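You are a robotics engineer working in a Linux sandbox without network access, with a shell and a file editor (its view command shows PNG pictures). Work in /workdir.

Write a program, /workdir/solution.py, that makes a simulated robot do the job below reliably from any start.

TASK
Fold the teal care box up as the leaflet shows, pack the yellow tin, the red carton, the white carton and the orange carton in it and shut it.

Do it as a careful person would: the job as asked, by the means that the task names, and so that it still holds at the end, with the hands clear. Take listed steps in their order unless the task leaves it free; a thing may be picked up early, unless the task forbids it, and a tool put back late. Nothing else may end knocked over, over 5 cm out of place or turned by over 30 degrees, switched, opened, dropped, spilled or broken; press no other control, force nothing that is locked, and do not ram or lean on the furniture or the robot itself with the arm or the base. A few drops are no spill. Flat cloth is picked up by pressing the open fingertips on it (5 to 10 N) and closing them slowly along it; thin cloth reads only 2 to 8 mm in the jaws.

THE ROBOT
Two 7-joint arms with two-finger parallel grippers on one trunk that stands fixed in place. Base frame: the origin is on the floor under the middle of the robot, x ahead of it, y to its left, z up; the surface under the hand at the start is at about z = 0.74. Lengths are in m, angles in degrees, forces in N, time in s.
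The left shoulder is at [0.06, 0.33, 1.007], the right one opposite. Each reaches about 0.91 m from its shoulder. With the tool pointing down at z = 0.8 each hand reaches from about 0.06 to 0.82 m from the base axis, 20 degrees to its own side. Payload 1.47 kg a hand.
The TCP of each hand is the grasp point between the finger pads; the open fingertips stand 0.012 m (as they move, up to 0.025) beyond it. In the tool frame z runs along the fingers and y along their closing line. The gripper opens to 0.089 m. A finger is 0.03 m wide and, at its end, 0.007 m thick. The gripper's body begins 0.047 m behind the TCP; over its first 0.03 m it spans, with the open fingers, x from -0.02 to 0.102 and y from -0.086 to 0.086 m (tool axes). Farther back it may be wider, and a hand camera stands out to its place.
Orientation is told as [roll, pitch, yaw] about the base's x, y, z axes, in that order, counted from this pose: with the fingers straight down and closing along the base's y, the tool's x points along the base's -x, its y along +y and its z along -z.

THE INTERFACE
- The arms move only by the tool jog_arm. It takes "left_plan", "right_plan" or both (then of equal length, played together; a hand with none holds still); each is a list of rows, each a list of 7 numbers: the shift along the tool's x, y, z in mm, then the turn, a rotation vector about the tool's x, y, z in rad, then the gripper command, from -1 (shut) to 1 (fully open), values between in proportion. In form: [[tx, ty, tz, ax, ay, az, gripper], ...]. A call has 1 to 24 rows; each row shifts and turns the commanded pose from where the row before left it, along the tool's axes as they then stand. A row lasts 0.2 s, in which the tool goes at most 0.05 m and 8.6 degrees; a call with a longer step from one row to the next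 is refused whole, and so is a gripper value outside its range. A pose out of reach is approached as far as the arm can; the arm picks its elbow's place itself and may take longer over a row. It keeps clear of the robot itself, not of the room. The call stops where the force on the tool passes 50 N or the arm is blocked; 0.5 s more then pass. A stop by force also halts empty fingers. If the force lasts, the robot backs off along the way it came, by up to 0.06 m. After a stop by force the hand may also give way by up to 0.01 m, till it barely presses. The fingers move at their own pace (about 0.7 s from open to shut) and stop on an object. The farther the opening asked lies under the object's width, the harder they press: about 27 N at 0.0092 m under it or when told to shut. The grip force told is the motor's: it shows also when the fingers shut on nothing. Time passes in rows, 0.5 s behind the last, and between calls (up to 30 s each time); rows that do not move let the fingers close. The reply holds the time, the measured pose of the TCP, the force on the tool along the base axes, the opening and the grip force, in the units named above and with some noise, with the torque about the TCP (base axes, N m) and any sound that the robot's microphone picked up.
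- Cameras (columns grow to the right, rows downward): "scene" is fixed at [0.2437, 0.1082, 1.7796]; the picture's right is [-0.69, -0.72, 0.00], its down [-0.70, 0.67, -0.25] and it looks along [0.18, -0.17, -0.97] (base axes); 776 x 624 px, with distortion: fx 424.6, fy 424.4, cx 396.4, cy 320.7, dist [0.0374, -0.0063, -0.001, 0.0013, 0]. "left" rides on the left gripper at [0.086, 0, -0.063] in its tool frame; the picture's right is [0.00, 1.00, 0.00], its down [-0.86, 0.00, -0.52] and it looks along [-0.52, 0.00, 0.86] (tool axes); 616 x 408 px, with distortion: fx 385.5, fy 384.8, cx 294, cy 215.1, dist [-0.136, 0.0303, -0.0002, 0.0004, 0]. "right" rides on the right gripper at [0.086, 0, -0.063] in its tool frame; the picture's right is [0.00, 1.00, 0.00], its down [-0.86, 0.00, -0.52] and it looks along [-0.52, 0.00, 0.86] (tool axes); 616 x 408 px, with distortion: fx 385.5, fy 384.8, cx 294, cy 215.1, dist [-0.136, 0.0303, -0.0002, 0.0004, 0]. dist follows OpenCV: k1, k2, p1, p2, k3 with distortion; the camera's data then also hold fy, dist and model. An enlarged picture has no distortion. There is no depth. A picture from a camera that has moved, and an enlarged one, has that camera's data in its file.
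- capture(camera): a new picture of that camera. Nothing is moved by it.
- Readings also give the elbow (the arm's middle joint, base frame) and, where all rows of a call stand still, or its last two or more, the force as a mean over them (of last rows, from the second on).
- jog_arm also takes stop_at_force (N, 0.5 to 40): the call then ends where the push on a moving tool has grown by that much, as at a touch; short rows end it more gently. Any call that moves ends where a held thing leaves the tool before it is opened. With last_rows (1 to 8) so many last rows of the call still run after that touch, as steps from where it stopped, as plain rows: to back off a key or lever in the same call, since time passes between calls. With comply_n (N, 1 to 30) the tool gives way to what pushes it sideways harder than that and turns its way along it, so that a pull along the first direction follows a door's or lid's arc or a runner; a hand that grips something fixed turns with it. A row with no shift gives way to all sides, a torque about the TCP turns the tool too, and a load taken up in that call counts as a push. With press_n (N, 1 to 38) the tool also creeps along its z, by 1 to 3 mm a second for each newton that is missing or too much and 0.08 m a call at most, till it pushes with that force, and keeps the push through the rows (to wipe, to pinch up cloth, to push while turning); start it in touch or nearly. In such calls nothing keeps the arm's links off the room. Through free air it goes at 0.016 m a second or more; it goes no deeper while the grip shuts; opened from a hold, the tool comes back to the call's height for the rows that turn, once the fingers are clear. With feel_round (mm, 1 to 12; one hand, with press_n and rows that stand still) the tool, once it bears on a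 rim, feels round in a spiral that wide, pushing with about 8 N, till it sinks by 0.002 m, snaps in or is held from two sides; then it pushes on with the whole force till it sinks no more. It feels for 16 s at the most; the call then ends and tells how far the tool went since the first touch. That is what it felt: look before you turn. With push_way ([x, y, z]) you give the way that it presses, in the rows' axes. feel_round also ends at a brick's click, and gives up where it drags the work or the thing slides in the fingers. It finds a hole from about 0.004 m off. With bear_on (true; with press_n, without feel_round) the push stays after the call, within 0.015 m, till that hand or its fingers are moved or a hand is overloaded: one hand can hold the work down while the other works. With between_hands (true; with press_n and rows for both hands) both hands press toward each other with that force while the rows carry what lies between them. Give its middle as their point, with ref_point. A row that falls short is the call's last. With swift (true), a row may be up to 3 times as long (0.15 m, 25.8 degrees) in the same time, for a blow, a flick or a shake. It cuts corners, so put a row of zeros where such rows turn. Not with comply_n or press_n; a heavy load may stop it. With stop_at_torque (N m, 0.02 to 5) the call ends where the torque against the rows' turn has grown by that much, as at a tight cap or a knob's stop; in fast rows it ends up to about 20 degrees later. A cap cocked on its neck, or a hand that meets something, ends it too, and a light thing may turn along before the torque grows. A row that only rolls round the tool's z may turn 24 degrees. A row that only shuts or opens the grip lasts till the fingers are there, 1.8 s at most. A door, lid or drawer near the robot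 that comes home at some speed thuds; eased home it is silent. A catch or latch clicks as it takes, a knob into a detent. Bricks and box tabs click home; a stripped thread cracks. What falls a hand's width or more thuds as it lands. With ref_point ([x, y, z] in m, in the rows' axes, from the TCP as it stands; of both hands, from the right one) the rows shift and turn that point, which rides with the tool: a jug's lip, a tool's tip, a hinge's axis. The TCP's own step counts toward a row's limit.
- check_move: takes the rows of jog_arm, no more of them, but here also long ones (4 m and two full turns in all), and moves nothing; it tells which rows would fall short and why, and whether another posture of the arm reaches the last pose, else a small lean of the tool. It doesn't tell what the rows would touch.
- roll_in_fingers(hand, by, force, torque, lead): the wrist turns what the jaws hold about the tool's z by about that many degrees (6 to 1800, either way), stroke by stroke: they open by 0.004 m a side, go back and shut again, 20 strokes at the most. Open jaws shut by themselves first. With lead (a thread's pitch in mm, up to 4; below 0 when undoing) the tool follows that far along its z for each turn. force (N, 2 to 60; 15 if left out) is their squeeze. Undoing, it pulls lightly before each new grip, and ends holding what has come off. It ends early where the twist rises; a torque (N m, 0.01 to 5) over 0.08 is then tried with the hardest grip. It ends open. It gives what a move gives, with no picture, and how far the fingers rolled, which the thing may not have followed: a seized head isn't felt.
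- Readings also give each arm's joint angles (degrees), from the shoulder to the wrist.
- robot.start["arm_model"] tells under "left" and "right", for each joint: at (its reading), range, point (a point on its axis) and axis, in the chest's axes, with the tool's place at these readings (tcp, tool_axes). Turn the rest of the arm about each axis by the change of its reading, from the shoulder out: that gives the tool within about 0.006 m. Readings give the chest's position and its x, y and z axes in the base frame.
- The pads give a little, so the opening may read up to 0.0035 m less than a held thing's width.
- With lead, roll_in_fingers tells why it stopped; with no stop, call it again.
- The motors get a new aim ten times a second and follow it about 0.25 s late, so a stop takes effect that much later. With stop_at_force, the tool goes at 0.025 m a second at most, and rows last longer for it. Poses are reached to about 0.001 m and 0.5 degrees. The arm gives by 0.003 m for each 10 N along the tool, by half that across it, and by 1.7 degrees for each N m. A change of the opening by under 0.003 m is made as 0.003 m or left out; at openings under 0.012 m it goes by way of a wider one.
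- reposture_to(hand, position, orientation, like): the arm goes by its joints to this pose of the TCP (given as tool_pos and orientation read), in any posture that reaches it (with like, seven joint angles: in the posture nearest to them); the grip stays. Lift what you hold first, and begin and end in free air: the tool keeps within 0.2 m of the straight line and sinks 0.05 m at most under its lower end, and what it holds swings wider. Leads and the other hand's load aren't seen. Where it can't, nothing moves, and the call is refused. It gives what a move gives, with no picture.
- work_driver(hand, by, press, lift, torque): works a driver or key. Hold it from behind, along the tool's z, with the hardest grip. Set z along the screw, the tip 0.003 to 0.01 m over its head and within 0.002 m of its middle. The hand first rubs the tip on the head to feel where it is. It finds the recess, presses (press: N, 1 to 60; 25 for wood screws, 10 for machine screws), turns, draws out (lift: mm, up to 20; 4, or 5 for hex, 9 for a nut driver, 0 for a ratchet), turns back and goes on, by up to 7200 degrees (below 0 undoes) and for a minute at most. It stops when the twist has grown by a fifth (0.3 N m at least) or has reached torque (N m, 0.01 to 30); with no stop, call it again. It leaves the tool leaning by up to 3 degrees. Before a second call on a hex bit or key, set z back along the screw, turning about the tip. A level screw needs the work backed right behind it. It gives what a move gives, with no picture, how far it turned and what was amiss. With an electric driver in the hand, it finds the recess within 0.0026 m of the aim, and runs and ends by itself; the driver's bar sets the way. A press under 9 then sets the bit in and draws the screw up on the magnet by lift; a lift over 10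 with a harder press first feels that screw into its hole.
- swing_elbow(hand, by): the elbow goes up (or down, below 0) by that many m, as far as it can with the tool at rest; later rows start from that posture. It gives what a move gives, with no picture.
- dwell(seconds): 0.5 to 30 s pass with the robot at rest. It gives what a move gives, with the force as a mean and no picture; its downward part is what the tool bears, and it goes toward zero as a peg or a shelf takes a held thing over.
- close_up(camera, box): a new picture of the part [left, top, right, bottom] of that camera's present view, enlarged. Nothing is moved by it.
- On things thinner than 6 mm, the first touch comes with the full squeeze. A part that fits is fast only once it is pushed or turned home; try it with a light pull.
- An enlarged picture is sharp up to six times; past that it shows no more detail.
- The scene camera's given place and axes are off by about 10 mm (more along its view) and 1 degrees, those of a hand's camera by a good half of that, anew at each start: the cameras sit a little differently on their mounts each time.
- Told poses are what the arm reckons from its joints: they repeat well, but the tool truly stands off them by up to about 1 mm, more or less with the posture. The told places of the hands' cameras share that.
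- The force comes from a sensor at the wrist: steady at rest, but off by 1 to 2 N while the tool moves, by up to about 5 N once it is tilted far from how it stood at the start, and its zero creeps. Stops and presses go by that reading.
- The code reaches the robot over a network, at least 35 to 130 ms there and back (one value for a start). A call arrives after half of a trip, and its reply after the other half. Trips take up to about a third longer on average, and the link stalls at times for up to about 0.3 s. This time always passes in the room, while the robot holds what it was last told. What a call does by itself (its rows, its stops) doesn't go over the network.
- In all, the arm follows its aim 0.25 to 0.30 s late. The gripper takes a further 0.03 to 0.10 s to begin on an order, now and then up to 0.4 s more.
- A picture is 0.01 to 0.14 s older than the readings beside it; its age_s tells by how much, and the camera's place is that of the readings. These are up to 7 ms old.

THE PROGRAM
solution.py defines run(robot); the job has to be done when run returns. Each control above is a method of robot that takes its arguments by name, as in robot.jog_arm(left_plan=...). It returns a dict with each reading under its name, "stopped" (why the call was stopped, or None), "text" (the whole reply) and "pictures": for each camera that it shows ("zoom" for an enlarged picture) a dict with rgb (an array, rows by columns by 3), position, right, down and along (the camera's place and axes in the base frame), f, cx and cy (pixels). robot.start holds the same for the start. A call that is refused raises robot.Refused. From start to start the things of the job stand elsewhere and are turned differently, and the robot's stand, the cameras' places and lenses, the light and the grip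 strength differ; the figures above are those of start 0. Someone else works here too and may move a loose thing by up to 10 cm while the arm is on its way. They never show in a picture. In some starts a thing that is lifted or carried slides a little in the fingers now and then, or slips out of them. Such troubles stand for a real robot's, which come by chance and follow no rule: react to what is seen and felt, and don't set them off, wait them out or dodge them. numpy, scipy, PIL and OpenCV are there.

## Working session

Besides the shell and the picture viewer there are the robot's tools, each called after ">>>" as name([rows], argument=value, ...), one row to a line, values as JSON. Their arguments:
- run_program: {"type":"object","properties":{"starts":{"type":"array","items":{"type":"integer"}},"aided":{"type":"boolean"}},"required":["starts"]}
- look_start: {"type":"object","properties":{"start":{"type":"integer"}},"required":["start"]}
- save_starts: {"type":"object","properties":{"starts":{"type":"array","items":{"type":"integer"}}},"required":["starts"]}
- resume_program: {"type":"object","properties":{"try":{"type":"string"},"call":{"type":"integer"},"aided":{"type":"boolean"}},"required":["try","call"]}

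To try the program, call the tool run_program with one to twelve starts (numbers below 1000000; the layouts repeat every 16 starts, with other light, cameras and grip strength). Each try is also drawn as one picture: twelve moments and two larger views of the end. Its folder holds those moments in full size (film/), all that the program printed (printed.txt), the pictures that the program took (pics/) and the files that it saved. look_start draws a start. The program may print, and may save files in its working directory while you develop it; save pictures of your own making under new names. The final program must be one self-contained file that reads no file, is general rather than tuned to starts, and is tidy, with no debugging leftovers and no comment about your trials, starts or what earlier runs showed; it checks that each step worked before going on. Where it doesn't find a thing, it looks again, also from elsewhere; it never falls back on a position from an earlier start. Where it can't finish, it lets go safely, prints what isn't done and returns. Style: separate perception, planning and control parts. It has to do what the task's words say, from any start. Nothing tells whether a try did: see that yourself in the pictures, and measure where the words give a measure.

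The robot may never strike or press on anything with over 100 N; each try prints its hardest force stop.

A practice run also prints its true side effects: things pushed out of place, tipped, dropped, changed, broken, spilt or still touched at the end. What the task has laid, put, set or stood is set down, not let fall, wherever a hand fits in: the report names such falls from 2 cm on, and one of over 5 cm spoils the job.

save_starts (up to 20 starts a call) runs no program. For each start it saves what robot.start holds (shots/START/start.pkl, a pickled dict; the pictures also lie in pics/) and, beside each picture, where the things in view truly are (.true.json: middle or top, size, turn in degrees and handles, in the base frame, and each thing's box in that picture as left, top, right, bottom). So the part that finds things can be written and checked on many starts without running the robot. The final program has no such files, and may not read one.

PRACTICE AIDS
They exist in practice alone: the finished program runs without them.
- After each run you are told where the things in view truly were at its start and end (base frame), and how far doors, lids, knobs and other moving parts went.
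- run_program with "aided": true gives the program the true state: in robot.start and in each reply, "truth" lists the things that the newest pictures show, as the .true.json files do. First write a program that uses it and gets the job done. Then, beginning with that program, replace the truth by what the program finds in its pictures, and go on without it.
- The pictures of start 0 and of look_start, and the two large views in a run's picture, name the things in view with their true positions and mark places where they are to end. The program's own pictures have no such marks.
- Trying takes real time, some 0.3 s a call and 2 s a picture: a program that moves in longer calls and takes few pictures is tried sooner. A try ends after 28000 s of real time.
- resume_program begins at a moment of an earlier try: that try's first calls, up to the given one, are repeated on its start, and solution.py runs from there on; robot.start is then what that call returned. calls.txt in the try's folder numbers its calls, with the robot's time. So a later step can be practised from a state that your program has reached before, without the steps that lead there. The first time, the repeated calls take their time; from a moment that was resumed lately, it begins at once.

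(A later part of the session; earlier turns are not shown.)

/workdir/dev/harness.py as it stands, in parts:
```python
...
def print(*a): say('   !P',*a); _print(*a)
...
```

```bash
cd /workdir; cat src/e_moves.py src/g_pack.py src/h_job.py
```

```text
# ---------------------------------------------------------------------------------------------------------------
# The job: moves and looks that all of its steps use
# ---------------------------------------------------------------------------------------------------------------

class Worker:
    """The arms and eyes, and what is known of the table, the box and the items."""

    def __init__(self, robot):
        self.arms = Arms(robot)
        self.eyes = Eyes(self.arms)
        self.table = self.box = self.anchor = None
        self.places, self.left_items, self.fallen = {}, [], set()
        self.formed = False

    @property
    def lid_hand(self):
        return "left" if self.box.side > 0 else "right"

    @property
    def front_hand(self):
        return "right" if self.box.side > 0 else "left"

    def other(self, hand):
        return HANDS[1 - HANDS.index(hand)]

    def own_side(self, hand):
        return Y if hand == self.lid_hand else -Y

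    def tip_height(self, pose):
        """The height (mm) of the lower fingertip over the table."""
        return (GROUND.local(pose.position)[2] + pose.axes[2, 2] * fingertip_reach(pose.opening)
                - abs(pose.axes[2, 1]) * pose.opening / 2)

    def raised(self, pose, height):
        """The pose, unloaded, with the fingertips at least at that height."""
        rise = max(0.0, height - self.tip_height(pose))
        return Pose(pose.position + UP * rise / 1000, pose.axes, pose.opening)

    def leaving(self, hand, height):
        """Takes the load off the hand, and only then lifts it."""
        here, path = self.arms.aims[hand], []
        if self.arms.loads.get(hand):
            here = self.arms.pose(hand)._replace(opening=here.opening)
            path = [here, here, self.raised(here, self.tip_height(here) + 4)]
        return path + [self.raised(here, height)] * 2 * int(self.tip_height(here) < height - 5)

    def route(self, hand, pose, height=75.0):
        """Up, across and down to a pose."""
        return self.leaving(hand, height) + [self.raised(pose, height)] * int(self.tip_height(pose) < height - 5) + [pose]

    def travel(self, hand, pose, height=75.0):
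        return self.arms.move(hand, *self.route(hand, pose, height))

    def untwist(self, hand):
        """Brings back an elbow that has wandered sideways; close to the body the tool would otherwise run jerkily."""
        if abs(np.degrees(self.arms.joints(hand)[2])) > 30:
            pose = self.raised(self.arms.aims[hand], 125)
            self.arms.move(hand, pose)
            self.arms.reposture(hand, pose)

    def release(self, hand, opening, height):
        """Opens the fingers where they are and lifts them."""
        here = self.arms.pose(hand)._replace(opening=opening)
        self.arms.move(hand, here, rest=1)
        self.arms.move(hand, self.raised(here, height))

    def let_go(self, hand):
        """Sets down what the hand holds, and lifts it clear."""
        here = self.arms.pose(hand)
        if here.opening > max(25.0, self.arms.aims[hand].opening + 5):
            self.arms.feel(hand, Pose(here.position - UP * (self.tip_height(here) - 4) / 1000, here.axes, 0.0), 4, 5)
        self.release(hand, min(FULL_OPEN, here.opening + 10), 220)

    def tip(self, hand, fingers):
        return fingers.point(self.box, self.arms.pose(hand))

    def resistance(self, hand, way):
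        """How hard the hand pushes in a direction of the box's frame."""
        return -self.arms.force(hand) @ self.box.axes @ way

    def holder(self, hand, lean=22.0, camera_side=X):
        return Fingers(leaning(self.own_side(hand), lean), camera_side)

    def hold(self, hand, x, y, press, lean=22.0, camera_side=X, height=75.0):
        """Holds the card down on the table, leaning to the hand's own side to leave room for the other."""
        fingers = self.holder(hand, lean, camera_side)
        spot = vec(x, y, 2 * HALF_CARD + fingers.extent(-UP) - 0.6)
        self.travel(hand, fingers.at(self.box, spot + UP * 4), height)
        self.arms.move(hand, fingers.at(self.box, spot), fingers.at(self.box, spot, -UP * press), step=6)
        if self.resistance(hand, -UP) < press / 2:
            raise Trouble("found nothing to hold down")
        self.anchor = hand, self.arms.pose(hand).position

    def track(self):
        """The hand that holds the card goes along where the card slides, and so tells how far that was."""
        hand, before = self.anchor
        self.anchor = hand, self.arms.pose(hand).position
        self.box = BoxFrame(self.box.origin + 1.25 * (self.anchor[1] - before), self.box.yaw)

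    def look(self, views, height=130.0):
        """Takes the hands named to their views and gives their pictures."""
        self.arms.follow({hand: self.route(hand, pose, height) for hand, pose in views.items()}, rest=1)
        for hand in views:
            self.untwist(hand)
        return self.eyes.take(views)

    def above(self, y, height=0.32):
        return overhead(self.box.world(Y * y), height)

    def watch(self, hand):
        """A view of the box from a hand's own side, clear of the other hand's work."""
        eye = vec(0, 330, 370) if hand == self.lid_hand else vec(0, -290, 340)
        return gaze(self.box.world(eye), self.box.axes @ (UP * 25 - eye), OUTWARDS[hand])

    def park(self, hand):
        """Takes a hand out of the other's way."""
        pose = self.watch(hand) if self.formed else survey_views(hand)[0]
        if np.linalg.norm(pose.position - self.arms.aims[hand].position) > 0.02:
            self.travel(hand, pose, 190)

    def find_box(self, shape, views, height=130.0):
        """Finds the box anew from these views, or failing that from higher up and to either side."""
        for shift in (vec(0, 0, 0), vec(0.05, 0, 0.1), vec(-0.05, 0, 0.12)):
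            pictures = self.look({hand: pose._replace(position=pose.position + shift) for hand, pose in views.items()}, height)
            if self.spot_box(shape, pictures):
                return pictures
        raise Trouble("lost sight of the box")

    def spot_box(self, shape, pictures):
        place = locate(pictures, shape, self.box, turn_range=90)
        if place:
            self.box = BoxFrame(*place)
            if self.anchor:
                self.anchor = self.anchor[0], self.arms.pose(self.anchor[0]).position
        return place is not None

    def tray_moved(self, hand):
        """Has a parked hand look if the tray is still in its place. From there only a clear move can be told."""
        before = self.box
        self.find_box(TRAY, {hand: self.watch(hand)}, 190)
        if same_place(before, self.box, 10):
            self.box = before
        return self.box is not before

    def short_of(self, pictures, fold, angle, length=90.0):
        """Tells if a panel, seen from its inner side, still reaches out to where its edge would be at that angle."""
        return card_shows(pictures, self.box.world(fold.edge(angle, length)))


# ---------------------------------------------------------------------------------------------------------------
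# The job: handling the items
# ---------------------------------------------------------------------------------------------------------------

class Packer(Worker):
    def hand_for(self, item):
        return "left" if item.name in self.left_items else "right"

    def crowding(self, item, points):
        """How badly points on a hand come up against the other items, the box or what else stands on the table."""
        heights = GROUND.local(points)[:, 2]
        cost = np.maximum(0, 25 - self.table.clearance(points) - heights / 5).sum() / 10
        for other in ITEMS:
            if other is not item:
                place = self.places[other.name]
                local = (points - place.origin) @ turn(UP, place.yaw) * 1000
                cost += 4 * (np.abs(local) < (other.length / 2 + 3, other.width / 2 + 3, other.height)).all(axis=1).sum()
        if self.formed:
            local = self.box.local(points)
            x, y, z = local.T
            low = (np.abs(x) < 110) & (y > -90) & (y < 310) & (z < np.interp(y, [110, 220], [58, 145]))
            cost += 4 * (low & ~in_tray(local)).sum()
        return cost

    def best_grasp(self, item):
        hand, place = self.hand_for(item), self.places[item.name]
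        walled_in = self.formed and in_tray(self.box.local(place.origin))
        for grasp in grasps(item, place, hand, lambda points: self.crowding(item, points)):
            if (grasp.plain or not walled_in) and all(self.arms.reaches(hand, grasp.pose(place, rise)) for rise in (0, 110)):
                return grasp
        raise Trouble("the %s is out of reach" % item.name)

    def seek(self, item):
        """Looks for an item from over where it was last seen, and then from all over that side of the table."""
        hand, last = self.hand_for(item), self.places[item.name]
        self.park(self.other(hand))
        for view in (overhead(last.origin, 0.4), *survey_views(hand)):
            place = locate(self.look({hand: view}, 190), item.shape, last, 0.4)
            if place:
                self.places[item.name] = place
                return
        raise Trouble("lost sight of the %s" % item.name)

    def holds(self, hand, grasp):
        return abs(self.arms.opening(hand) - grasp.width + 1) < 5

    def take(self, item):
        """Grips an item after a look from just over it. Gives the grasp."""
        hand, arms = self.hand_for(item), self.arms
        self.park(self.other(hand))
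        for _ in range(6):
            grasp, before = self.best_grasp(item), self.places[item.name]
            place = locate(self.look({hand: grasp.pose(before, 110, FULL_OPEN)}, 190 if self.formed else 110), item.shape, before)
            if place is None:
                self.seek(item)
                continue
            swing = wrap(place.yaw - before.yaw, item.shape.period)
            place = self.places[item.name] = Place(place.origin, before.yaw + swing)
            if np.linalg.norm(place.origin - before.origin) > 0.02 or abs(swing) > 15:
                continue
            arms.move(hand, grasp.pose(place, 60, grasp.opening), grasp.pose(place, 22, grasp.opening))
            if not arms.feel(hand, grasp.pose(place, 0, grasp.opening), 5, 5):
                arms.move(hand, grasp.pose(place), rest=1)
                if self.holds(hand, grasp):
                    return grasp
                arms.move(hand, grasp.pose(place, 0, grasp.opening), rest=1)
        raise Trouble("could not get hold of the %s" % item.name)

    def carry(self, hand, grasp, poses):
        """Tells if the item is still in the fingers at the end."""
        self.arms.move(hand, *(self.arms.within_reach(hand, pose) for pose in poses), step=30, rest=1, carrying=True)
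        return self.holds(hand, grasp)

    def let_be(self, item, grasp, opening, yaw):
        """Lifts the hand off an item, set down or fallen, which is then thought to lie under it."""
        hand = self.hand_for(item)
        self.fallen = self.fallen - {item.name} if self.holds(hand, grasp) else self.fallen | {item.name}
        self.places[item.name] = Place(vec(*self.arms.pose(hand).position[:2], TABLE_LEVEL), yaw)
        self.release(hand, opening, 75)

    def set_down(self, item, grasp, path, place, opening):
        """Carries an item along a path, lowers it to a place and lets go. If it meets something high up, it is kept."""
        hand, arms = self.hand_for(item), self.arms
        if self.carry(hand, grasp, path):
            arms.feel(hand, grasp.pose(place, -1), 4, 5)
            if self.holds(hand, grasp) and arms.pose(hand).position[2] > grasp.pose(place, 16).position[2]:
                return False
        self.let_be(item, grasp, opening, place.yaw)
        return True

    def set_aside(self, item, grasp):
        """Carries an item, low over the table, to where it is out of the way and easy to take."""
        hand, place = self.hand_for(item), self.places[item.name]
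        others = [other.origin for name, other in self.places.items() if name != item.name]
        target = self.box if self.formed else work_place(self.table, self.box)
        spot = Place(parking_spot(self.table, hand, place.origin, others, lambda points: in_the_way(points, self.box, target, 25)),
                     place.yaw)
        corner = Place(vec(place.origin[0], *spot.origin[1:]), place.yaw)   # leads along the formed box, not across it
        way = [grasp.pose(at, LIFT) for at in (place, corner if self.formed else place, spot)]
        self.set_down(item, grasp, [*way, grasp.pose(spot, 12)], spot, grasp.opening)
        self.seek(item)

    def put_in(self, item, grasp, point):
        """Carries an item up to the tray, looks how it lies in the fingers, and sets it down at a point of the floor.

        If something is in its way there, it is taken back to where it lay.
        """
        hand, place = self.hand_for(item), self.places[item.name]
        swing = 90.0 * OUTWARDS[hand][1] if item is TIN else 0.0   # only so is there room for the fingers beside the tin

        def at(spot, turned=0.0, slid=np.zeros(3)):
            return Place(self.box.world(spot) - turn(UP, turned) @ slid, wrap(self.box.yaw, 180) + turned - grasp.twist)

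        approach, entry = way_in(self.box.local(place.origin))
        way = [grasp.pose(place, LIFT), *(grasp.pose(at(spot)) for spot in approach)]
        if not self.carry(hand, grasp, way):
            self.let_be(item, grasp, grasp.opening, place.yaw)
            return
        meant = at(approach[-1])
        self.tray_moved(self.other(hand))
        slid = (fit(self.eyes.take([hand]), item.shape, meant, 0.25) or meant).origin - meant.origin
        over = [*(grasp.pose(at(spot)) for spot in entry), grasp.pose(at(vec(*point[:2], OVER_WALL), swing, slid))]
        if not self.set_down(item, grasp, over, at(point, swing, slid), grasp.width + 7):
            self.set_down(item, grasp, [*reversed(way + over), grasp.pose(place, 12)], place, grasp.opening)

    def inspect(self, hand):
        """Looks into the tray from above, and finds anew the items that are thought to be in it."""
        inside = [item for item in ITEMS if in_tray(self.box.local(self.places[item.name].origin))]
        self.park(self.other(hand))
        pictures = self.find_box(TRAY, {hand: self.above(0)}, 190)
        for item in inside:
            place = locate(pictures, item.shape, self.places[item.name])
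            if place:
                self.places[item.name] = place
            else:
                self.seek(item)

    def is_inside(self, item):
        return in_tray(self.box.local(laid(item.shape.points * 0.9, self.places[item.name]))).all()

    def is_packed(self, item, point):
        """Tells if an item was set down in the tray, near enough to its point to leave room for the others."""
        place = self.places[item.name]
        return (self.is_inside(item) and item.name not in self.fallen
                and np.abs(self.box.local(place.origin) - point)[:2].max() < 12
                and abs(wrap(place.yaw - self.box.yaw, item.shape.period)) < 15)

    def pack_item(self, item, point):
        """An item that lies askew in the tray is put in again if the fingers can get at it."""
        for attempt in range(8):
            if self.is_packed(item, point) or attempt >= TRIES and self.is_inside(item):
                return
            try:
                grasp = self.take(item)
            except Trouble:
                if self.is_inside(item):
                    return
                raise
            if grasp.plain:
                self.put_in(item, grasp, point)
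            else:
                self.set_aside(item, grasp)
            self.inspect(self.hand_for(item))
        raise Trouble("could not get the %s into the box" % item.name)

    def pack(self):
        """Each hand fills one column of the tray."""
        self.formed = True
        self.inspect(self.lid_hand)
        for hand, column in ((self.lid_hand, -1), (self.front_hand, 1)):
            for item, row in zip([item for item in ITEMS if self.hand_for(item) == hand], (-1, 1)):
                self.pack_item(item, slot(item, column, row))
        if not all(map(self.is_inside, ITEMS)):
            raise Trouble("an item is out of the box")


# ---------------------------------------------------------------------------------------------------------------
# The job: its steps in their order
# ---------------------------------------------------------------------------------------------------------------

class Job(Folder, Packer):
    def survey(self):
        """Looks over the table till the blank and all the items are found."""
        arms, views = self.arms, {hand: survey_views(hand) for hand in HANDS}
        arms.follow({hand: [arms.pose(hand)._replace(position=X * min(0.42, arms.pose(hand).position[0]) + OUTWARDS[hand] * 0.3 + UP * 1.13)]
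                     for hand in HANDS})
        for hand in HANDS:
            arms.reposture(hand, views[hand][0])
        shots, blank = [], None
        for count, poses in enumerate(zip(*views.values()), 1):
            arms.follow({hand: [pose] for hand, pose in zip(HANDS, poses)}, rest=1)
            shots += self.eyes.shoot(HANDS)
            if count < 4:
                continue
            pictures = self.eyes.develop(shots)
            blank = blank or self.eyes.learn(pictures)
            self.places = {item.name: locate(pictures, item.shape, Place(vec(0.58, 0, TABLE_LEVEL), 0.0), 0.7) for item in ITEMS}
            if blank and all(self.places.values()):
                break
        else:
            missing = [name for name, place in (("teal box", blank), *self.places.items()) if not place]
            raise Trouble("did not find the " + " or the ".join(missing))
        self.box = BoxFrame(*blank)
        self.table = Table(pictures, [(BLANK, blank)] + [(item.shape, self.places[item.name]) for item in ITEMS])
        self.left_items = sorted(self.places, key=lambda name: -self.places[name].origin[1])[:2]

    def make_room(self):
        """Puts aside the items that lie where the blank or the hands have to go."""
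        for item in ITEMS:
            for _ in range(4):
                if not in_the_way(self.places[item.name].origin[None], self.box, work_place(self.table, self.box))[0]:
                    break
                self.set_aside(item, self.take(item))
            else:
                raise Trouble("could not put the %s aside" % item.name)

    def straighten(self):
        """Drags the blank to the place where it is folded, and holds it down there."""
        for attempt in range(10):
            self.make_room()
            middle = self.box.world(Y * 70)
            self.find_box(BLANK, {hand: overhead(middle + OUTWARDS[hand] * 0.16, 0.37) for hand in HANDS})
            target, slack = work_place(self.table, self.box), vec(max(5, attempt), 15)
            if not same_place(target, self.box, slack):
                self.drag(target)
                continue
            self.hold(self.lid_hand, 0, 38, 30, 25, Y)
            self.find_box(FLAT_ENDS, {self.front_hand: self.above(-110)})
            if same_place(target, self.box, slack + 6):
                return
        raise Trouble("could not slide the blank to the table's edge")

    def is_shut(self):
        """Looks from both ends: the lid has to cover the tray and must not stand up over the front wall."""
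        pictures = self.look({hand: self.watch(hand) for hand in (self.lid_hand, self.front_hand)}, 220)
        self.spot_box(SHUT_BOX, pictures)
        lid = Fold(vec(0, END_CREASE, 54), Y, UP, LID_LENGTH, 0)
        return (card_shows(pictures, self.box.world(lid.edge(180, 120) + Y * 25))
                and not card_shows(pictures[:1], self.box.world(lid.edge(174, 120)))
                and not any(locate(pictures, item.shape, self.places[item.name], 0.05) for item in ITEMS))

    def shut(self):
        self.hold_tray()
        self.shut_lid()
        if not self.is_shut():
            raise Trouble("the lid did not stay shut")

    def steps(self):
        """What is to be done, by which method, and how often that may be begun."""
        return [("find the things", self.survey, 2), ("lay the blank straight", self.straighten, TRIES),
                ("fold the sides up", self.fold_sides, 1), ("fold the ears in", self.fold_ears, 1),
                ("fold the front wall", self.fold_front, 1), ("fold the back wall", self.raise_back, 1),
                ("fold the lid's wings and flap", self.fold_lid_edges, 1), ("stand the tray on the table", self.lower_tray, 1),
                ("pack the box", self.pack, TRIES), ("shut the box", self.shut, TRIES)]

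    def attempt(self, name, step, tries):
        """Tells if a step got done. Whenever it fails, both hands let go."""
        for _ in range(tries):
            try:
                step()
                return True
            except (Trouble, self.arms.robot.Refused) as trouble:
                print("Trying to %s: %s." % (name, trouble))
            for hand in HANDS:
                try:
                    self.let_go(hand)
                except (Trouble, self.arms.robot.Refused):
                    print("Could not lift the %s hand clear." % hand)
        return False


def run(robot):
    job = Job(robot)
    steps = job.steps()
    while steps and job.attempt(*steps[0]):
        steps.pop(0)
    print("Not done: %s." % "; ".join(step[0] for step in steps) if steps else "The box is folded, packed and shut.")
```

```bash
cd /workdir; cat src/f_fold.py; cat dev/build.py
```

```text
# ---------------------------------------------------------------------------------------------------------------
# The job: folding
# ---------------------------------------------------------------------------------------------------------------

class Folder(Worker):
    def drag_spot(self, hand, fingers, target):
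        """Where a hand presses to slide the blank: far out on its end, but over the table and within reach."""
        for y in (305, 260, 220, 180) if hand == self.lid_hand else (-165, -110, -55, -10):
            for x in (0, -30, 30, -60, 60):
                spot = vec(x, y, 3.4)
                points = np.array([frame.world(spot) for frame in (self.box, target)])
                if ((points[:, 0] > self.table.edge + 0.04).all() and (self.table.clearance(points) > 150).all()
                        and self.arms.reaches(hand, fingers.at(self.box, spot))):
                    return spot
        raise Trouble("the blank is out of reach")

    def drag(self, target):
        """Slides the flat blank towards a place with a fingertip on each end. The tips slip, so they go a bit further."""
        box, arms = self.box, self.arms
        fingers = {hand: self.holder(hand, 10) for hand in HANDS}
        spots = {hand: self.drag_spot(hand, fingers[hand], target) for hand in HANDS}
        arms.follow({hand: [fingers[hand].at(box, spots[hand] + UP * up) for up in (80, 4)] for hand in HANDS})
        arms.follow({hand: [fingers[hand].at(box, spots[hand], -UP * press) for press in (0, 14)] for hand in HANDS}, step=6)
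        frames = [between(box, target, part) for part in np.linspace(0, 1.1, 7)]
        paths = {hand: [] for hand in HANDS}
        for before, frame in zip(frames, frames[1:]):
            for hand, spot in spots.items():
                step = spot - frame.local(before.world(spot))
                way = step / max(np.linalg.norm(step), 0.7)
                paths[hand].append(fingers[hand].at(frame, spot + way * 2, -UP * 14 + way * 6))
        arms.follow(paths, step=8, rows=3)
        arms.follow({hand: self.leaving(hand, 60) for hand in HANDS})
        self.box = target

    def meet_edge(self, hand, fold, fingers, grip):
        """Slides the fingertip over the table up to a flat panel's edge and presses on it. Tells where that is."""
        box, arms = self.box, self.arms
        self.travel(hand, fingers.at(box, fold.outside(6, 4)))
        arms.move(hand, fingers.at(box, fold.outside(6, -0.5), -UP * 3), step=6)
        height = self.tip(hand, fingers)[2]
        for gap in (0, -3, -6, -9):
            arms.move(hand, fingers.at(box, fold.outside(gap, height), -UP * 2 - fold.out * grip), step=5)
            if self.resistance(hand, -fold.out) > grip / 2:
                return self.tip(hand, fingers)
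        raise Trouble("did not meet the panel's edge")

    def prise(self, hand, fold, fingers, angle, grips):
        """Lifts a panel that lies flat on the table far enough for it to keep a bend."""
        for _ in range(TRIES):
            contact = self.meet_edge(hand, fold, fingers, grips[0])
            self.arms.move(hand, *fold.prising(self.box, fingers, contact, angle, grips))
            if self.resistance(hand, -fold.out) > 2.0:
                return
            self.track()
        raise Trouble("the panel's edge kept slipping off the finger")

    def stand_up(self, hand, fold, camera_side):
        """Takes a flat panel a little past upright with the outer finger's pad."""
        box, arms = self.box, self.arms
        pad = outer_pad(fold, camera_side)
        if box.world(fold.outside(-14, 0))[0] < self.table.edge:
            scoop = outer_pad(fold, camera_side, 12)
            self.travel(hand, scoop.at(box, fold.outside(8, -8)))
            path = fold.folding(box, scoop, 0, 99, 12, 6)
        else:
            self.prise(hand, fold, pad, 45, (14, 11))
            path = [pad.at(box, fold.outside(6, 36)), pad.at(box, fold.outside(6, 4)), *fold.folding(box, pad, 18, 99, 11, 6)]
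        arms.move(hand, *path)
        clear = fold.crease + fold.out * fold.width * 0.9 + UP * (fold.width + 8)
        arms.move(hand, pad.at(box, clear - UP * 14), pad.at(box, clear))
        self.track()

    def press_over(self, hand, fold, camera_side, last, press):
        """Presses a half-raised panel right over with shut fingers, so that it springs back to upright."""
        box, arms = self.box, self.arms
        fingers, radius = Fingers(-UP, camera_side), fold.width - 10
        self.untwist(hand)
        arms.move(hand, *[fingers.at(box, fold.outside(9, fold.width + 10))] * 3, fingers.at(box, fold.outside(9, 14)),
                  *[fingers.at(box, fold.face(fingers, angle, radius),
                               fold.onwards(angle) * np.interp(angle, [130, 152], [fold.moment / radius, press * 0.7]))
                    for angle in arc(55, last - 8, 12)])
        arms.move(hand, fingers.at(box, fold.face(fingers, last, radius), fold.onwards(last - 4) * press), step=4)
        arms.move(hand, *[fingers.at(box, fold.face(fingers, angle, radius + more))
                          for angle, more in ((last - 8, 0), (150, 0), (130, 2), (110, 4), (90, 7), (75, 24))])
        self.track()

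    def fold_upright(self, hand, folds, camera_side, last, press, look):
        """Folds a pair of flat panels up, till the pictures that `look` gives show them upright."""
        flat = low = folds
        for _ in range(TRIES):
            for fold in low:
                if fold in flat:
                    self.stand_up(hand, fold, camera_side)
                self.press_over(hand, fold, camera_side, last, press)
            pictures = look()
            flat, low = ([fold for fold in folds if self.short_of(pictures, fold, angle)] for angle in (45, 68))
            if not low:
                return
        raise Trouble("a panel would not stay upright")

    def fold_sides(self):
        hand = self.front_hand
        sides = [flat_fold(x * SIDE_CREASE, -10, x * X, SIDE_WIDTH) for x in (1, -1)]
        self.fold_upright(hand, sides, -Y, 167, 18, lambda: self.find_box(FLAT_ENDS, {hand: self.above(-110)}))

    def fold_ear(self, hand, x, y):
        """Sweeps an ear round with the inner finger; a back ear is also pinched flat against the side."""
        box, arms = self.box, self.arms
        fold = Fold(vec(x * SIDE_CREASE, y * EAR_CREASE, 20), y * Y, -x * X, 59, 60)
        along = leaning(y * Y, 28 if x > 0 < y else 12)

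        def sweeping(angle, radius, outside):
            outwards = np.interp(angle, [-45, 15, 45, 135], [3 if x > 0 else -10, 3, 3, 0])
            fingers = Fingers(turn(Y, x * outwards) @ along, y * Y, 0.0, -x * X)
            point = fold.face(fingers, angle, radius) + UP * np.interp(angle, [30, 90], [-7, 0])
            return fingers.opened(max(0.0, outside - x * point[0])).at(box, point)

        path = [sweeping(angle, np.interp(angle, [30, 90, 160], [54, 44, 33]), np.interp(angle, [130, 160], [120, 108]))
                for angle in arc(-62, 160 if y > 0 else 152, 15)]
        arms.move(hand, *self.route(hand, path[0], 80), *path[1:])
        if y < 0:
            arms.move(hand, *[sweeping(angle, 36, 120) for angle in (135, 115, 95, 75, 60)])
        else:
            fingers, middle = Fingers(along, y * Y), vec(x * 100, y * 46, 22)
            arms.move(hand, fingers.at(box, middle), rest=2)
            arms.move(hand, *[fingers.opened(34).at(box, middle)] * 3, *[sweeping(angle, 30, 120) for angle in (135, 115, 95, 70)])
        self.track()

    def fold_ear_pair(self, hand, y):
        """Folds in the front or the back ears, till none is seen beside the wall that still lies flat."""
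        sides = -1, 1
        for _ in range(TRIES):
            for x in sides:
                self.fold_ear(hand, x, y)
            pictures = self.find_box(FLAT_ENDS, {hand: self.above(150 if y > 0 else -110)})
            sides = [x for x in (-1, 1)
                     if card_shows(pictures, self.box.world(np.linspace((x * 110, y * 110, 0), (x * 110, y * 130, 0), 9)))]
            if not sides:
                return
        raise Trouble("an ear would not fold in")

    def fold_ears(self):
        front, lid = self.front_hand, self.lid_hand
        self.fold_ear_pair(front, -1)
        self.hold(front, 0, -38, 25, 25, -Y)
        self.find_box(FLAT_ENDS, {lid: self.above(150)})
        self.fold_ear_pair(lid, 1)
        self.hold(lid, 0, 55, 28, 28, Y, 80)
        self.find_box(FLAT_ENDS, {front: self.above(-110)})

    def crease_roll(self):
        """Bends the inner wall over while the front wall still lies on the table, which softens its creases."""
        box, arms, hand = self.box, self.arms, self.front_hand
        inner = flat_fold(0, -136, -Y, 52.7, 220)
        pad = outer_pad(inner, X)
        self.prise(hand, inner, pad, 58, (11, 4))
        arms.move(hand, pad.at(box, self.tip(hand, pad) - Y * 35), pad.at(box, inner.outside(8, 4)))
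        path = []
        for angle in arc(20, 132):
            fingers = Fingers(leaning(-Y, np.interp(angle, [60, 140], [3.5, -10])), X,
                              np.interp(angle, [60, 120], [FULL_OPEN, 50]), -Y)
            point = inner.contact(fingers, angle, np.interp(angle, [20, 90, 130], [15, 8, 11]))
            path.append(fingers.at(box, point, inner.push(angle, 45) * min(1.0, (angle - 20) / 25)
                                   - inner.radial(angle) * np.interp(angle, [20, 60], [4, 0])))
        arms.move(hand, *path)
        arms.move(hand, fingers.at(box, vec(0, -125, 45)), fingers.at(box, vec(0, -150, 55)), pad.at(box, vec(0, -185, 55)))
        self.track()

    def raise_front(self):
        """Lifts the front wall with the outer finger's pad, from under the knee that the creased roll makes."""
        box, arms, hand = self.box, self.arms, self.front_hand
        wall = flat_fold(0, -END_CREASE, -Y, 57, 220)
        fingers = Fingers(leaning(-Y, 30), X, FULL_OPEN, -Y)
        arms.move(hand, fingers.at(box, vec(0, -185, 30)), fingers.at(box, vec(0, -160, 3)))
        arms.move(hand, fingers.at(box, vec(0, -149, 0.5)), fingers.at(box, vec(0, -137, 0.5), Y * 5), step=6)
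        path = [fingers.at(box, wall.contact(fingers, angle, np.interp(angle, [5, 60], [5, 15])),
                           wall.push(angle, 50) * min(1.0, angle / 25) - wall.radial(angle) * np.interp(angle, [5, 50], [5, 0]))
                for angle in arc(10, 78)]
        arms.move(hand, *path)
        self.track()

    def roll_inner(self):
        """With one pad behind the front wall, the other finger rolls the inner wall down and pinches it home."""
        box, arms, hand = self.box, self.arms, self.front_hand

        def astride(lean, opening, y, z):
            return Fingers(leaning(-Y, lean), X, opening, -Y).at(box, vec(0, y, z))

        arms.steer(hand, [astride(*place) for place in (
            (57, 85, -86, 42), (57, 48, -86, 41), (45, 50, -86.5, 38), (36, 51, -87, 35), (29, 51, -87, 31),
            (22, 50, -86.5, 26), (14, 46, -85.5, 19), (5, 40, -85, 12), (-4, 33, -83, 9))], 0.005)
        self.track()
        box = self.box
        for _ in range(8):
            width = arms.opening(hand)
            arms.move(hand, astride(-6, width + 3, -82, 9), rest=1)
            arms.move(hand, astride(-6, max(10, width - 7), -79.5, 9)._replace(opening=0.0), rest=1)
            for lean, y, z in ((-2, -82, 10), (2, -83.2, 11), (6, -83.2, 12), (10, -83.2, 13)):
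                arms.move(hand, astride(lean, arms.opening(hand), y, z)._replace(opening=0.0), rest=1)
                if arms.opening(hand) < 12:
                    return
        raise Trouble("the inner wall stuck")

    def seat_tabs(self, clicks):
        """Pushes the pinched roll down and then presses on its top, till both tabs have clicked into their slots."""
        box, arms, hand = self.box, self.arms, self.front_hand
        fingers = Fingers(-UP, X)
        arms.move(hand, fingers.at(box, vec(0, -78.2, 6), -UP * 12), step=4, rest=1)
        here = self.tip(hand, fingers)
        arms.move(hand, fingers.at(box, here), fingers.opened(36).at(box, here), rest=2)
        arms.move(hand, fingers.opened(36).at(box, vec(0, -78.2, 68)), fingers.at(box, vec(0, -77, 68)), rest=2)
        for x in (0, 55, -55):
            self.travel(hand, fingers.at(box, vec(x, -77, 66)), 66)
            arms.move(hand, fingers.at(box, vec(x, -77, 54.5)), fingers.at(box, vec(x, -77, 54.2), -UP * 20), step=4, rest=1)
            arms.move(hand, fingers.at(box, vec(x, -77, 75)))
            if arms.clicks >= clicks + 2:
                break

    def fold_front(self):
        clicks = self.arms.clicks
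        self.crease_roll()
        self.raise_front()
        self.roll_inner()
        self.seat_tabs(clicks)
        pictures = self.find_box(FLAT_LID, {self.lid_hand: self.above(200), self.front_hand: self.above(-110)})
        if self.arms.clicks == clicks or self.short_of(pictures, flat_fold(0, -END_CREASE, -Y, WALL_HEIGHT), 70):
            raise Trouble("the front wall's tabs did not catch")

    def raise_back(self):
        """Folds the back wall up by tipping the tray against it while the lid is held flat."""
        box, arms, hand = self.box, self.arms, self.front_hand
        self.hold(self.lid_hand, 0, 215, 28, 22, Y)
        tray, fingers = flat_fold(0, END_CREASE, -Y, 2 * END_CREASE + HALF_CARD), Fingers(leaning(-Y, 45), X)

        def pushing(angle, gap, force=0.0):
            way = tray.radial(angle)
            point = tray.crease + way * (tray.width + gap + fingers.extent(-way)) + tray.onwards(angle) * 36
            return fingers.at(box, point, -way * force if force else None)

        self.travel(hand, pushing(0, 10))
        arms.move(hand, pushing(0, 0), pushing(0, 0, 8), step=6)
        arms.move(hand, *[pushing(angle, 0, 8) for angle in arc(0, 88, 6)])
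        if self.resistance(hand, -tray.radial(88)) < 2.0:
            raise Trouble("the tray slipped off the fingers")
        arms.move(hand, *[pushing(angle, 0, 4) for angle in arc(82, 45, 8)], pushing(35, 2), pushing(35, 20),
                  fingers.at(box, vec(0, -70, 190)), self.holder(hand, 28).at(box, vec(0, 70, 180)),
                  self.holder(hand, 28).at(box, vec(0, 145, 60)))
        self.track()
        self.hold(hand, 0, 158, 30, 28, X, 0)

    def fold_lid_edges(self):
        """Folds the wings upright. The flap stays half folded: its spring is what will keep the lid shut."""
        hand = self.lid_hand

        def look():
            pictures = self.look({hand: self.above(290)})
            self.spot_box(BARE_FLAP, pictures)
            return pictures

        self.find_box(FLAT_LID, {hand: self.above(290)})
        self.fold_upright(hand, [flat_fold(x * WING_CREASE, 212, x * X, WING_WIDTH, 170) for x in (1, -1)], Y, 173, 10, look)
        flap = flat_fold(0, FLAP_CREASE, Y, FLAP_WIDTH, 200)
        for _ in range(TRIES):
            self.stand_up(hand, flap, X)
            if not self.short_of(self.look({hand: self.above(290)}), flap, 30):
                return
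        raise Trouble("the lid's flap would not fold")

    def lower_tray(self):
        """Tips the tray back onto the table, one hand on its floor and the other letting the lid rise."""
        box, arms = self.box, self.arms
        self.hold(self.lid_hand, 0, 220, 8, 12, X)
        tray, lid = flat_fold(0, END_CREASE, -Y, 2 * END_CREASE), flat_fold(0, END_CREASE, Y, 204)
        pusher = self.holder(self.front_hand, 12)
        lowering = [pusher.at(box, tray.crease + tray.radial(angle) * 100 + tray.onwards(angle) * 5)
                    for angle in arc(48, 0, 6)]
        arms.move(self.front_hand, *self.leaving(self.front_hand, 100), lowering[0])
        rising = [Fingers(leaning(Y, 12 - angle), X).at(box, lid.crease + lid.radial(angle) * 138 + lid.onwards(angle) * 4)
                  for angle in np.maximum(0, arc(-6, 42, 6))]
        arms.follow({self.front_hand: lowering, self.lid_hand: rising})
        arms.follow({self.front_hand: [self.raised(lowering[-1], 80)],
                     self.lid_hand: [Fingers(-UP, X).at(box, vec(0, 180, 175))]})
        self.anchor = None

    def hold_tray(self):
        """Holds the tray by the top of its front wall, and makes sure that it has not been moved meanwhile."""
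        hand, fingers = self.front_hand, self.holder(self.front_hand, 50)
        spot = vec(0, -70, 53.7 + fingers.extent(-UP))
        self.park(self.lid_hand)
        self.find_box(TRAY, {hand: self.above(-70, 0.34)}, 220)
        self.travel(hand, fingers.at(self.box, vec(0, -120, 110)), 110)
        self.arms.move(hand, fingers.at(self.box, spot + UP * 5))
        self.arms.move(hand, fingers.at(self.box, spot), fingers.at(self.box, spot, -UP * 15), step=6)
        if self.tray_moved(self.lid_hand) or self.resistance(hand, -UP) < 6:
            raise Trouble("missed the tray's front wall")

    def swing_lid(self, lid, pusher):
        """Takes the back wall upright and the lid over till it is nearly shut."""
        box, arms = self.box, self.arms
        both = flat_fold(0, END_CREASE, Y, 204)
        arms.move(self.lid_hand, Fingers(leaning(Y, 20), X).at(box, vec(0, 345, 170)), pusher.at(box, vec(0, 345, 50)),
                  pusher.at(box, both.contact(pusher, 10, 15)))
        arms.move(self.lid_hand, *[pusher.at(box, both.contact(pusher, angle, 18)) for angle in arc(12, 90, 8)],
                  *[pusher.at(box, lid.face(pusher, angle, np.interp(angle, [95, 130], [130, 90]))) for angle in arc(95, 143, 8)])

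    def shut_lid(self):
        """One hand bends the flap in behind the front wall while the other backs the box and presses the lid home."""
        box, arms, front, back = self.box, self.arms, self.front_hand, self.lid_hand
        lid = Fold(vec(0, END_CREASE, 52.5), Y, UP, LID_LENGTH, 170)
        pusher, tucker, presser = self.holder(back, 45), self.holder(front, 52), self.holder(front, 35)

        def tucking(angle, bend, force=0.0):
            flap = Fold(lid.crease + lid.radial(angle) * LID_LENGTH, lid.radial(angle), lid.onwards(angle), FLAP_WIDTH, 200)
            return tucker.at(box, flap.face(tucker, bend, 30), flap.onwards(bend) * force)

        def hook(lean, z, gap=0.0, force=0.0):
            return Fingers(leaning(Y, lean), X, 70, Y).at(box, vec(0, 83.1 + gap, z), -Y * force if force else None)

        self.swing_lid(lid, pusher)
        arms.move(front, *self.leaving(front, 62), tucker.at(box, vec(0, -125, 66)), tucker.at(box, vec(0, -125, 105)))
        arms.move(back, *[pusher.at(box, lid.face(pusher, angle, 90), lid.push(angle, 90)) for angle in arc(146, 154, 4)])
        arms.move(front, tucking(150, 35))
        arms.move(front, tucking(154, 45), tucking(157, 57, 1), step=5)
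        arms.move(back, pusher.at(box, lid.face(pusher, 150, 90)), pusher.at(box, vec(0, 45, 115)),
                  *[hook(32, 85, 10)] * 2, hook(32, 46, 10))
        arms.move(back, hook(32, 46), step=5)
        bends = arc(62, 100, 6)
        arms.follow({front: [tucking(157, bend, (bend - 50) / 10) for bend in bends],
                     back: [hook(32, 46, 0, (bend - 50) / 10) for bend in bends]}, step=8, rest=1)
        arms.follow({front: [tucking(angle, 100, 5) for angle in (160, 163, 166)],
                     back: [hook(lean, z, 0, 5) for lean, z in ((29, 44), (26, 42), (23, 39))]}, step=5)
        here = self.tip(front, tucker)
        arms.follow({front: [tucker.at(box, here - Y * 6)], back: [hook(21, 36, 0, 2)]}, step=3)
        arms.follow({front: [tucker.at(box, here - Y * 16)], back: [hook(20, 34)]}, step=3)
        arms.move(back, hook(18, 31), step=3)
        arms.move(front, tucker.at(box, vec(0, -90, 85)), presser.at(box, vec(0, -62, 80)))
        arms.move(front, presser.at(box, vec(0, -62, 57)), presser.at(box, vec(0, -62, 55), -UP * 10), step=6)
        arms.move(back, hook(18, 36, 6), hook(18, 120, 30))
        for z in (58, 62, 120):
            arms.move(front, presser.at(box, vec(0, -62, z)), step=12)
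#!/usr/bin/env python3
# build.py final | build.py experiment.py [run_prefix checkpoint [run_prefix2 call]] | build.py multi RUN:step[:last] ...
import sys,glob,base64,pickle,zlib
s=''.join(open(f).read() for f in sorted(glob.glob('/workdir/src/*.py')))
def find(run,name): return glob.glob(f'/workdir/runs/{run}*/**/{name}',recursive=True)[0]
enc=lambda n,j: base64.b64encode(zlib.compress(pickle.dumps((n,j)))).decode()
H=open('/workdir/dev/harness.py').read()
if sys.argv[1]=='multi':
    C=[]
    for a in sys.argv[2:]:
        run,st,*last=a.split(':'); n,j=pickle.load(open(find(run,f'ck_s{st}.pkl'),'rb')); print(run,'call',n)
        C.append((j[2]['arms'][2]['state']['time'],enc(n,j),int(st),int(last[0]) if last else 99))
    s+=H+f'\nMULTI={C!r}\n'+'''
_run=run
def run(robot):
    global CK,experiment
    _,CK,a,b=min(MULTI,key=lambda c:abs(c[0]-robot.start['time']))
    experiment=lambda job: steps(job,a,b)
    _run(robot)
'''
elif sys.argv[1]!='final':
    ck=None
    if len(sys.argv)>2:
        f=find(sys.argv[2],f'ck_{sys.argv[3]}.pkl'); n,j=pickle.load(open(f,'rb'))
        if len(sys.argv)>4:
            n=int(sys.argv[5]); e=[e for e in pickle.load(open(find(sys.argv[4],'log.pkl'),'rb')) if e[0]<=n][-1]
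            arms=j[2]['arms'][2]; arms['aims']=e[2]; arms['state'].update(e[3])
        ck=enc(n,j); print(f,'call',n)
    s+=H+f'\nCK={ck!r}\n'+open('/workdir/dev/'+sys.argv[1]).read()
compile(s,'solution.py','exec'); open('/workdir/solution.py','w').write(s)
```

```bash
cd /workdir; ls runs/002_start3/pics/; cat dev/mont.py; python3 dev/mont.py 002 'pics/*zoom.png' 3 600; cat dev/ed.py
```

```text
000_left.json
000_left.png
000_right.json
000_right.png
000_scene.json
000_scene.png
001_zoom.json
001_zoom.png
002_zoom.json
002_zoom.png
003_zoom.json
003_zoom.png
004_zoom.json
004_zoom.png
005_zoom.json
005_zoom.png
006_zoom.json
006_zoom.png
import sys,glob,os
from PIL import Image,ImageDraw
# usage: mont.py run pattern cols width [indices]
run=sorted(glob.glob('/workdir/runs/*'),key=lambda s:int(os.path.basename(s).split('_')[0]))[int(sys.argv[1])] if sys.argv[1].startswith('-') else glob.glob('/workdir/runs/'+sys.argv[1]+'*')[0]
f=sorted(glob.glob(run+'/'+sys.argv[2]))
cols=int(sys.argv[3]);w=int(sys.argv[4])
if len(sys.argv)>5:
    a=sys.argv[5]
    f=f[slice(*[int(x) if x else None for x in a.split(':')])] if ':' in a else [f[int(i)] for i in a.split(',')]
ims=[Image.open(x).convert('RGB') for x in f]
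ims=[i.resize((w,int(i.height*w/i.width)),Image.LANCZOS) for i in ims]
h=max(i.height for i in ims);rows=(len(ims)+cols-1)//cols
W=Image.new('RGB',(w*min(cols,len(ims)),h*rows))
for k,i in enumerate(ims):
    ImageDraw.Draw(i).text((3,3),os.path.basename(f[k]),fill=(255,255,0))
    W.paste(i,((k%cols)*w,(k//cols)*h))
W.save('/tmp/a.png');print(run,len(f),W.size)
/workdir/runs/002_start3 6 (1800, 970)
def sub(f,a,b):
    f='/workdir/src/'+[x for x in __import__('os').listdir('/workdir/src') if x.startswith(f)][0]
    s=open(f).read(); assert s.count(a)==1,(f,a,s.count(a)); open(f,'w').write(s.replace(a,b))
def subdef(f,name,new):
    """replace a def (method or function) by name"""
    import re
    f='/workdir/src/'+[x for x in __import__('os').listdir('/workdir/src') if x.startswith(f)][0]
    L=open(f).read().split('\n'); i=[k for k,l in enumerate(L) if re.match(r'\s*def %s\('%name,l)]; assert len(i)==1,(name,i); i=i[0]
    ind=len(L[i])-len(L[i].lstrip()); j=i+1
    while j<len(L) and (not L[j].strip() or len(L[j])-len(L[j].lstrip())>ind): j+=1
    while not L[j-1].strip(): j-=1
    L[i:j]=new.strip('\n').split('\n') if new else []
    open(f,'w').write('\n'.join(L))
```

View /tmp/a.png

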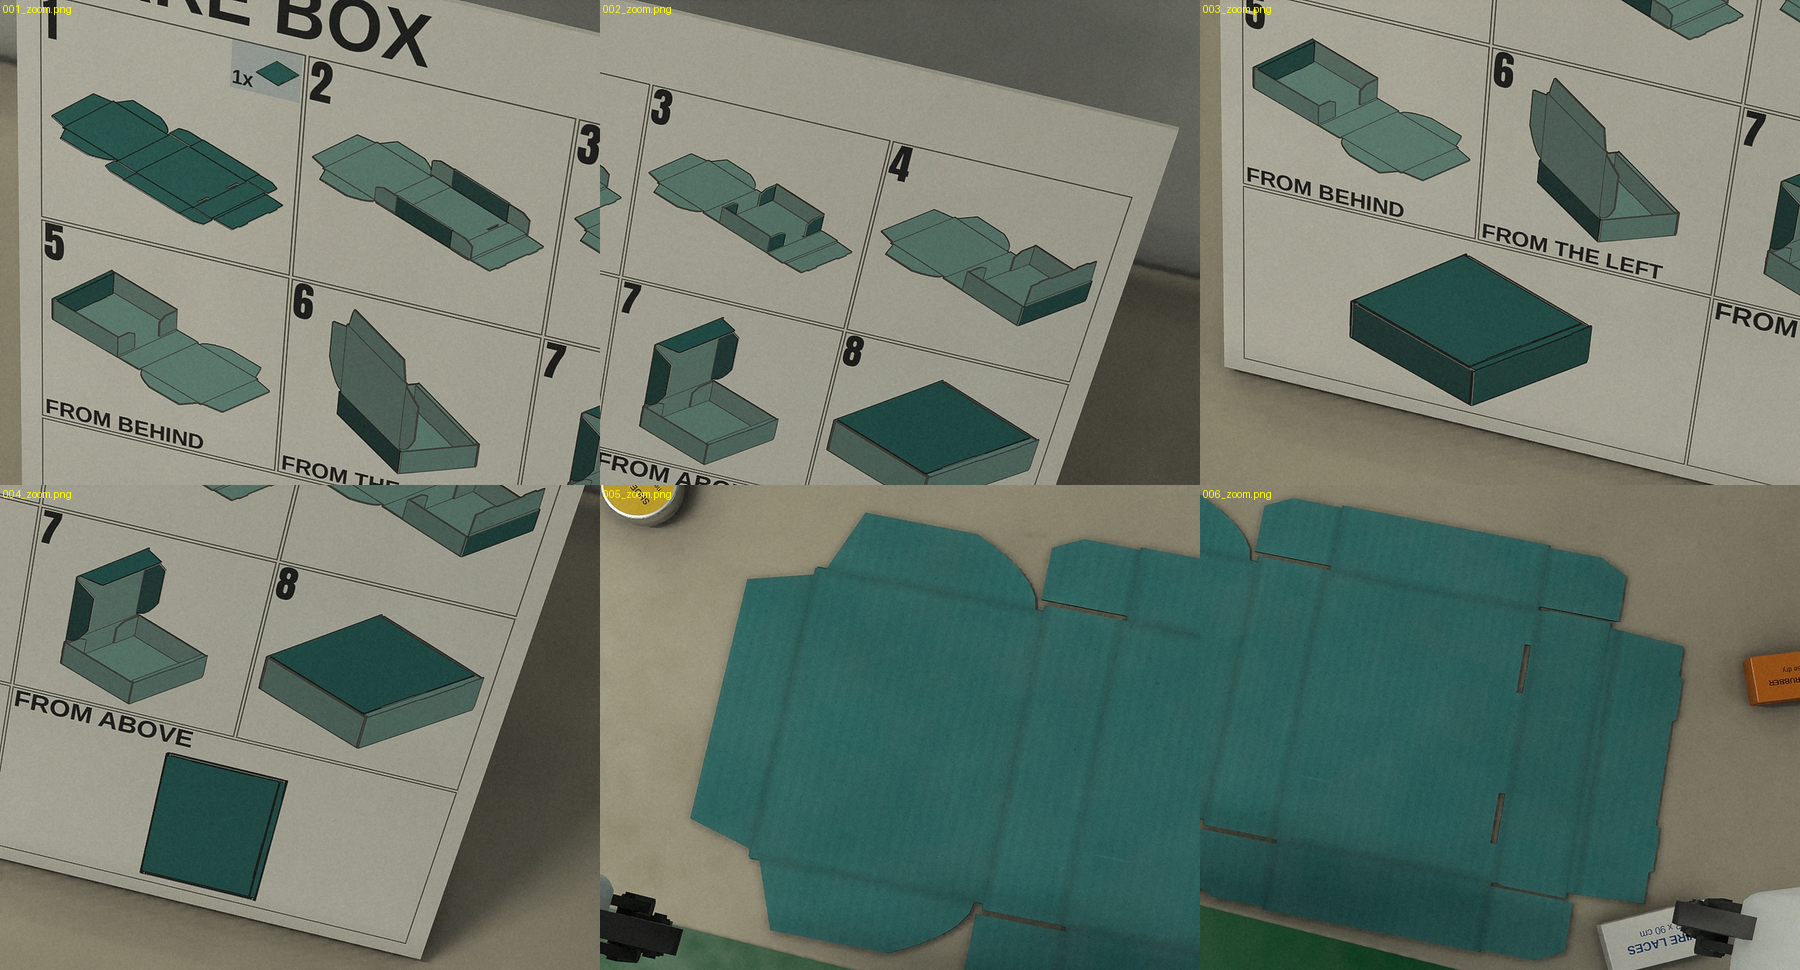

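```bash
cd /workdir; cp -r src bak/src_076b; awk 'length>120{print FILENAME": "FNR": "length": "$0}' src/*.py; python3 dev/build.py final; python3 -m pyflakes solution.py 2>&1 | head; python3 - <<'E'
import re,collections
s=open('/workdir/solution.py').read()
names=set(re.findall(r'def (\w+)',s))|set(re.findall(r'\b([A-Z][A-Z_]{2,})\b',s))|set(re.findall(r'self\.(\w+)',s))
for n in sorted(names):
    if len(re.findall(r'\b%s\b'%n,s))<2: print('unused',n)
E
```

```text
src/b_perception.py: 176: 122:     levels = np.concatenate([level[shows] for level, shows in (picture.tint(teal, points[None]) for picture in pictures)])
src/b_perception.py: 186: 127:     tints, grid = tint_map(pictures, shape.tint, near.origin, half + size * cell / 1000, cell / 1000, level + shape.top / 1000)
src/b_perception.py: 257: 125:             gaps = [misses(e, shifted(place, values), *p.mounted(mounts[p.hand])) * e.found for p, e in zip(pictures, edges)]
src/b_perception.py: 269: 125:     pixels = np.concatenate([cv2.resize(np.float32(image), None, fx=0.2, fy=0.2, interpolation=cv2.INTER_AREA).reshape(-1, 3)
src/b_perception.py: 297: 125:         self.tall_map = self.distances(other & ~np.isnan(tints) & (x > self.edge + 0.1) & (np.abs(self.grid[..., 1]) < 0.48))
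src/c_control.py: 37: 128:         """The joint angles for a pose, near the seed, and the distance that is left. The upper arm may be kept from turning."""
src/c_control.py: 103: 128:         leaned = (Pose(pose.position + UP * lean / 1500, turn(axis, lean) @ pose.axes, pose.opening) for lean in (0, 6, 12, 18))
src/d_plan.py: 174: 124:     lack = (np.maximum(0, 115 - gaps) + np.maximum(0, 80 - table.room(spots)) + np.maximum(0, 150 - table.clearance(spots)))
src/d_plan.py: 187: 124:     HULL = np.array([(110, -25, 60), (110, 25, 60), (110, 0, 110), (-30, 0, 60), (-50, 0, 150), (60, -45, 60), (60, 45, 60),
src/d_plan.py: 202: 121:         """The hand's pose with the item at a place, or so many mm over it; the fingers squeeze unless told otherwise."""
src/d_plan.py: 224: 130:             rated.append((strain / 90 + abs(lean) / 6 + 3 * grasp.lengthwise + 20 / play + crowding(grasp.outside(place)), grasp))
src/e_moves.py: 51: 122:         return self.leaving(hand, height) + [self.raised(pose, height)] * int(self.tip_height(pose) < height - 5) + [pose]
src/e_moves.py: 126: 127:             pictures = self.look({hand: pose._replace(position=pose.position + shift) for hand, pose in views.items()}, height)
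src/f_fold.py: 20: 122:         """Slides the flat blank towards a place with a fingertip on each end. The tips slip, so they go a bit further."""
src/f_fold.py: 25: 125:         arms.follow({hand: [fingers[hand].at(box, spots[hand], -UP * press) for press in (0, 14)] for hand in HANDS}, step=6)
src/f_fold.py: 69: 126:             path = [pad.at(box, fold.outside(6, 36)), pad.at(box, fold.outside(6, 4)), *fold.folding(box, pad, 18, 99, 11, 6)]
src/f_fold.py: 128: 131:             arms.move(hand, *[fingers.opened(34).at(box, middle)] * 3, *[sweeping(angle, 30, 120) for angle in (135, 115, 95, 70)])
src/f_fold.py: 139: 123:                      if card_shows(pictures, self.box.world(np.linspace((x * 110, y * 110, 0), (x * 110, y * 130, 0), 9)))]
src/f_fold.py: 168: 124:         arms.move(hand, fingers.at(box, vec(0, -125, 45)), fingers.at(box, vec(0, -150, 55)), pad.at(box, vec(0, -185, 55)))
src/f_fold.py: 179: 128:                            wall.push(angle, 50) * min(1.0, angle / 25) - wall.radial(angle) * np.interp(angle, [5, 50], [5, 0]))
src/f_fold.py: 216: 125:             arms.move(hand, fingers.at(box, vec(x, -77, 54.5)), fingers.at(box, vec(x, -77, 54.2), -UP * 20), step=4, rest=1)
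src/f_fold.py: 263: 125:         self.fold_upright(hand, [flat_fold(x * WING_CREASE, 212, x * X, WING_WIDTH, 170) for x in (1, -1)], Y, 173, 10, look)
src/f_fold.py: 280: 123:         rising = [Fingers(leaning(Y, 12 - angle), X).at(box, lid.crease + lid.radial(angle) * 138 + lid.onwards(angle) * 4)
src/f_fold.py: 306: 130:                   *[pusher.at(box, lid.face(pusher, angle, np.interp(angle, [95, 130], [130, 90]))) for angle in arc(95, 143, 8)])
src/f_fold.py: 315: 124:             flap = Fold(lid.crease + lid.radial(angle) * LID_LENGTH, lid.radial(angle), lid.onwards(angle), FLAP_WIDTH, 200)
src/f_fold.py: 323: 122:         arms.move(back, *[pusher.at(box, lid.face(pusher, angle, 90), lid.push(angle, 90)) for angle in arc(146, 154, 4)])
src/g_pack.py: 19: 121:                 cost += 4 * (np.abs(local) < (other.length / 2 + 3, other.width / 2 + 3, other.height)).all(axis=1).sum()
src/g_pack.py: 31: 125:             if (grasp.plain or not walled_in) and all(self.arms.reaches(hand, grasp.pose(place, rise)) for rise in (0, 110)):
src/g_pack.py: 55: 130:             place = locate(self.look({hand: grasp.pose(before, 110, FULL_OPEN)}, 190 if self.formed else 110), item.shape, before)
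src/g_pack.py: 98: 131:         spot = Place(parking_spot(self.table, hand, place.origin, others, lambda points: in_the_way(points, self.box, target, 25)),
src/g_pack.py: 111: 121:         swing = 90.0 * OUTWARDS[hand][1] if item is TIN else 0.0   # only so is there room for the fingers beside the tin
src/h_job.py: 11: 141:         arms.follow({hand: [arms.pose(hand)._replace(position=X * min(0.42, arms.pose(hand).position[0]) + OUTWARDS[hand] * 0.3 + UP * 1.13)]
src/h_job.py: 23: 129:             self.places = {item.name: locate(pictures, item.shape, Place(vec(0.58, 0, TABLE_LEVEL), 0.0), 0.7) for item in ITEMS}
src/h_job.py: 79: 127:                 ("fold the lid's wings and flap", self.fold_lid_edges, 1), ("stand the tray on the table", self.lower_tray, 1),
python3.13: No module named pyflakes
unused INNER_CREASE
unused INNER_HEIGHT
unused INTER_AREA
unused INTER_LINEAR
unused LID_CREASE
unused MORPH_ELLIPSE
unused MORPH_OPEN
unused TM_CCORR
unused angle_at
```

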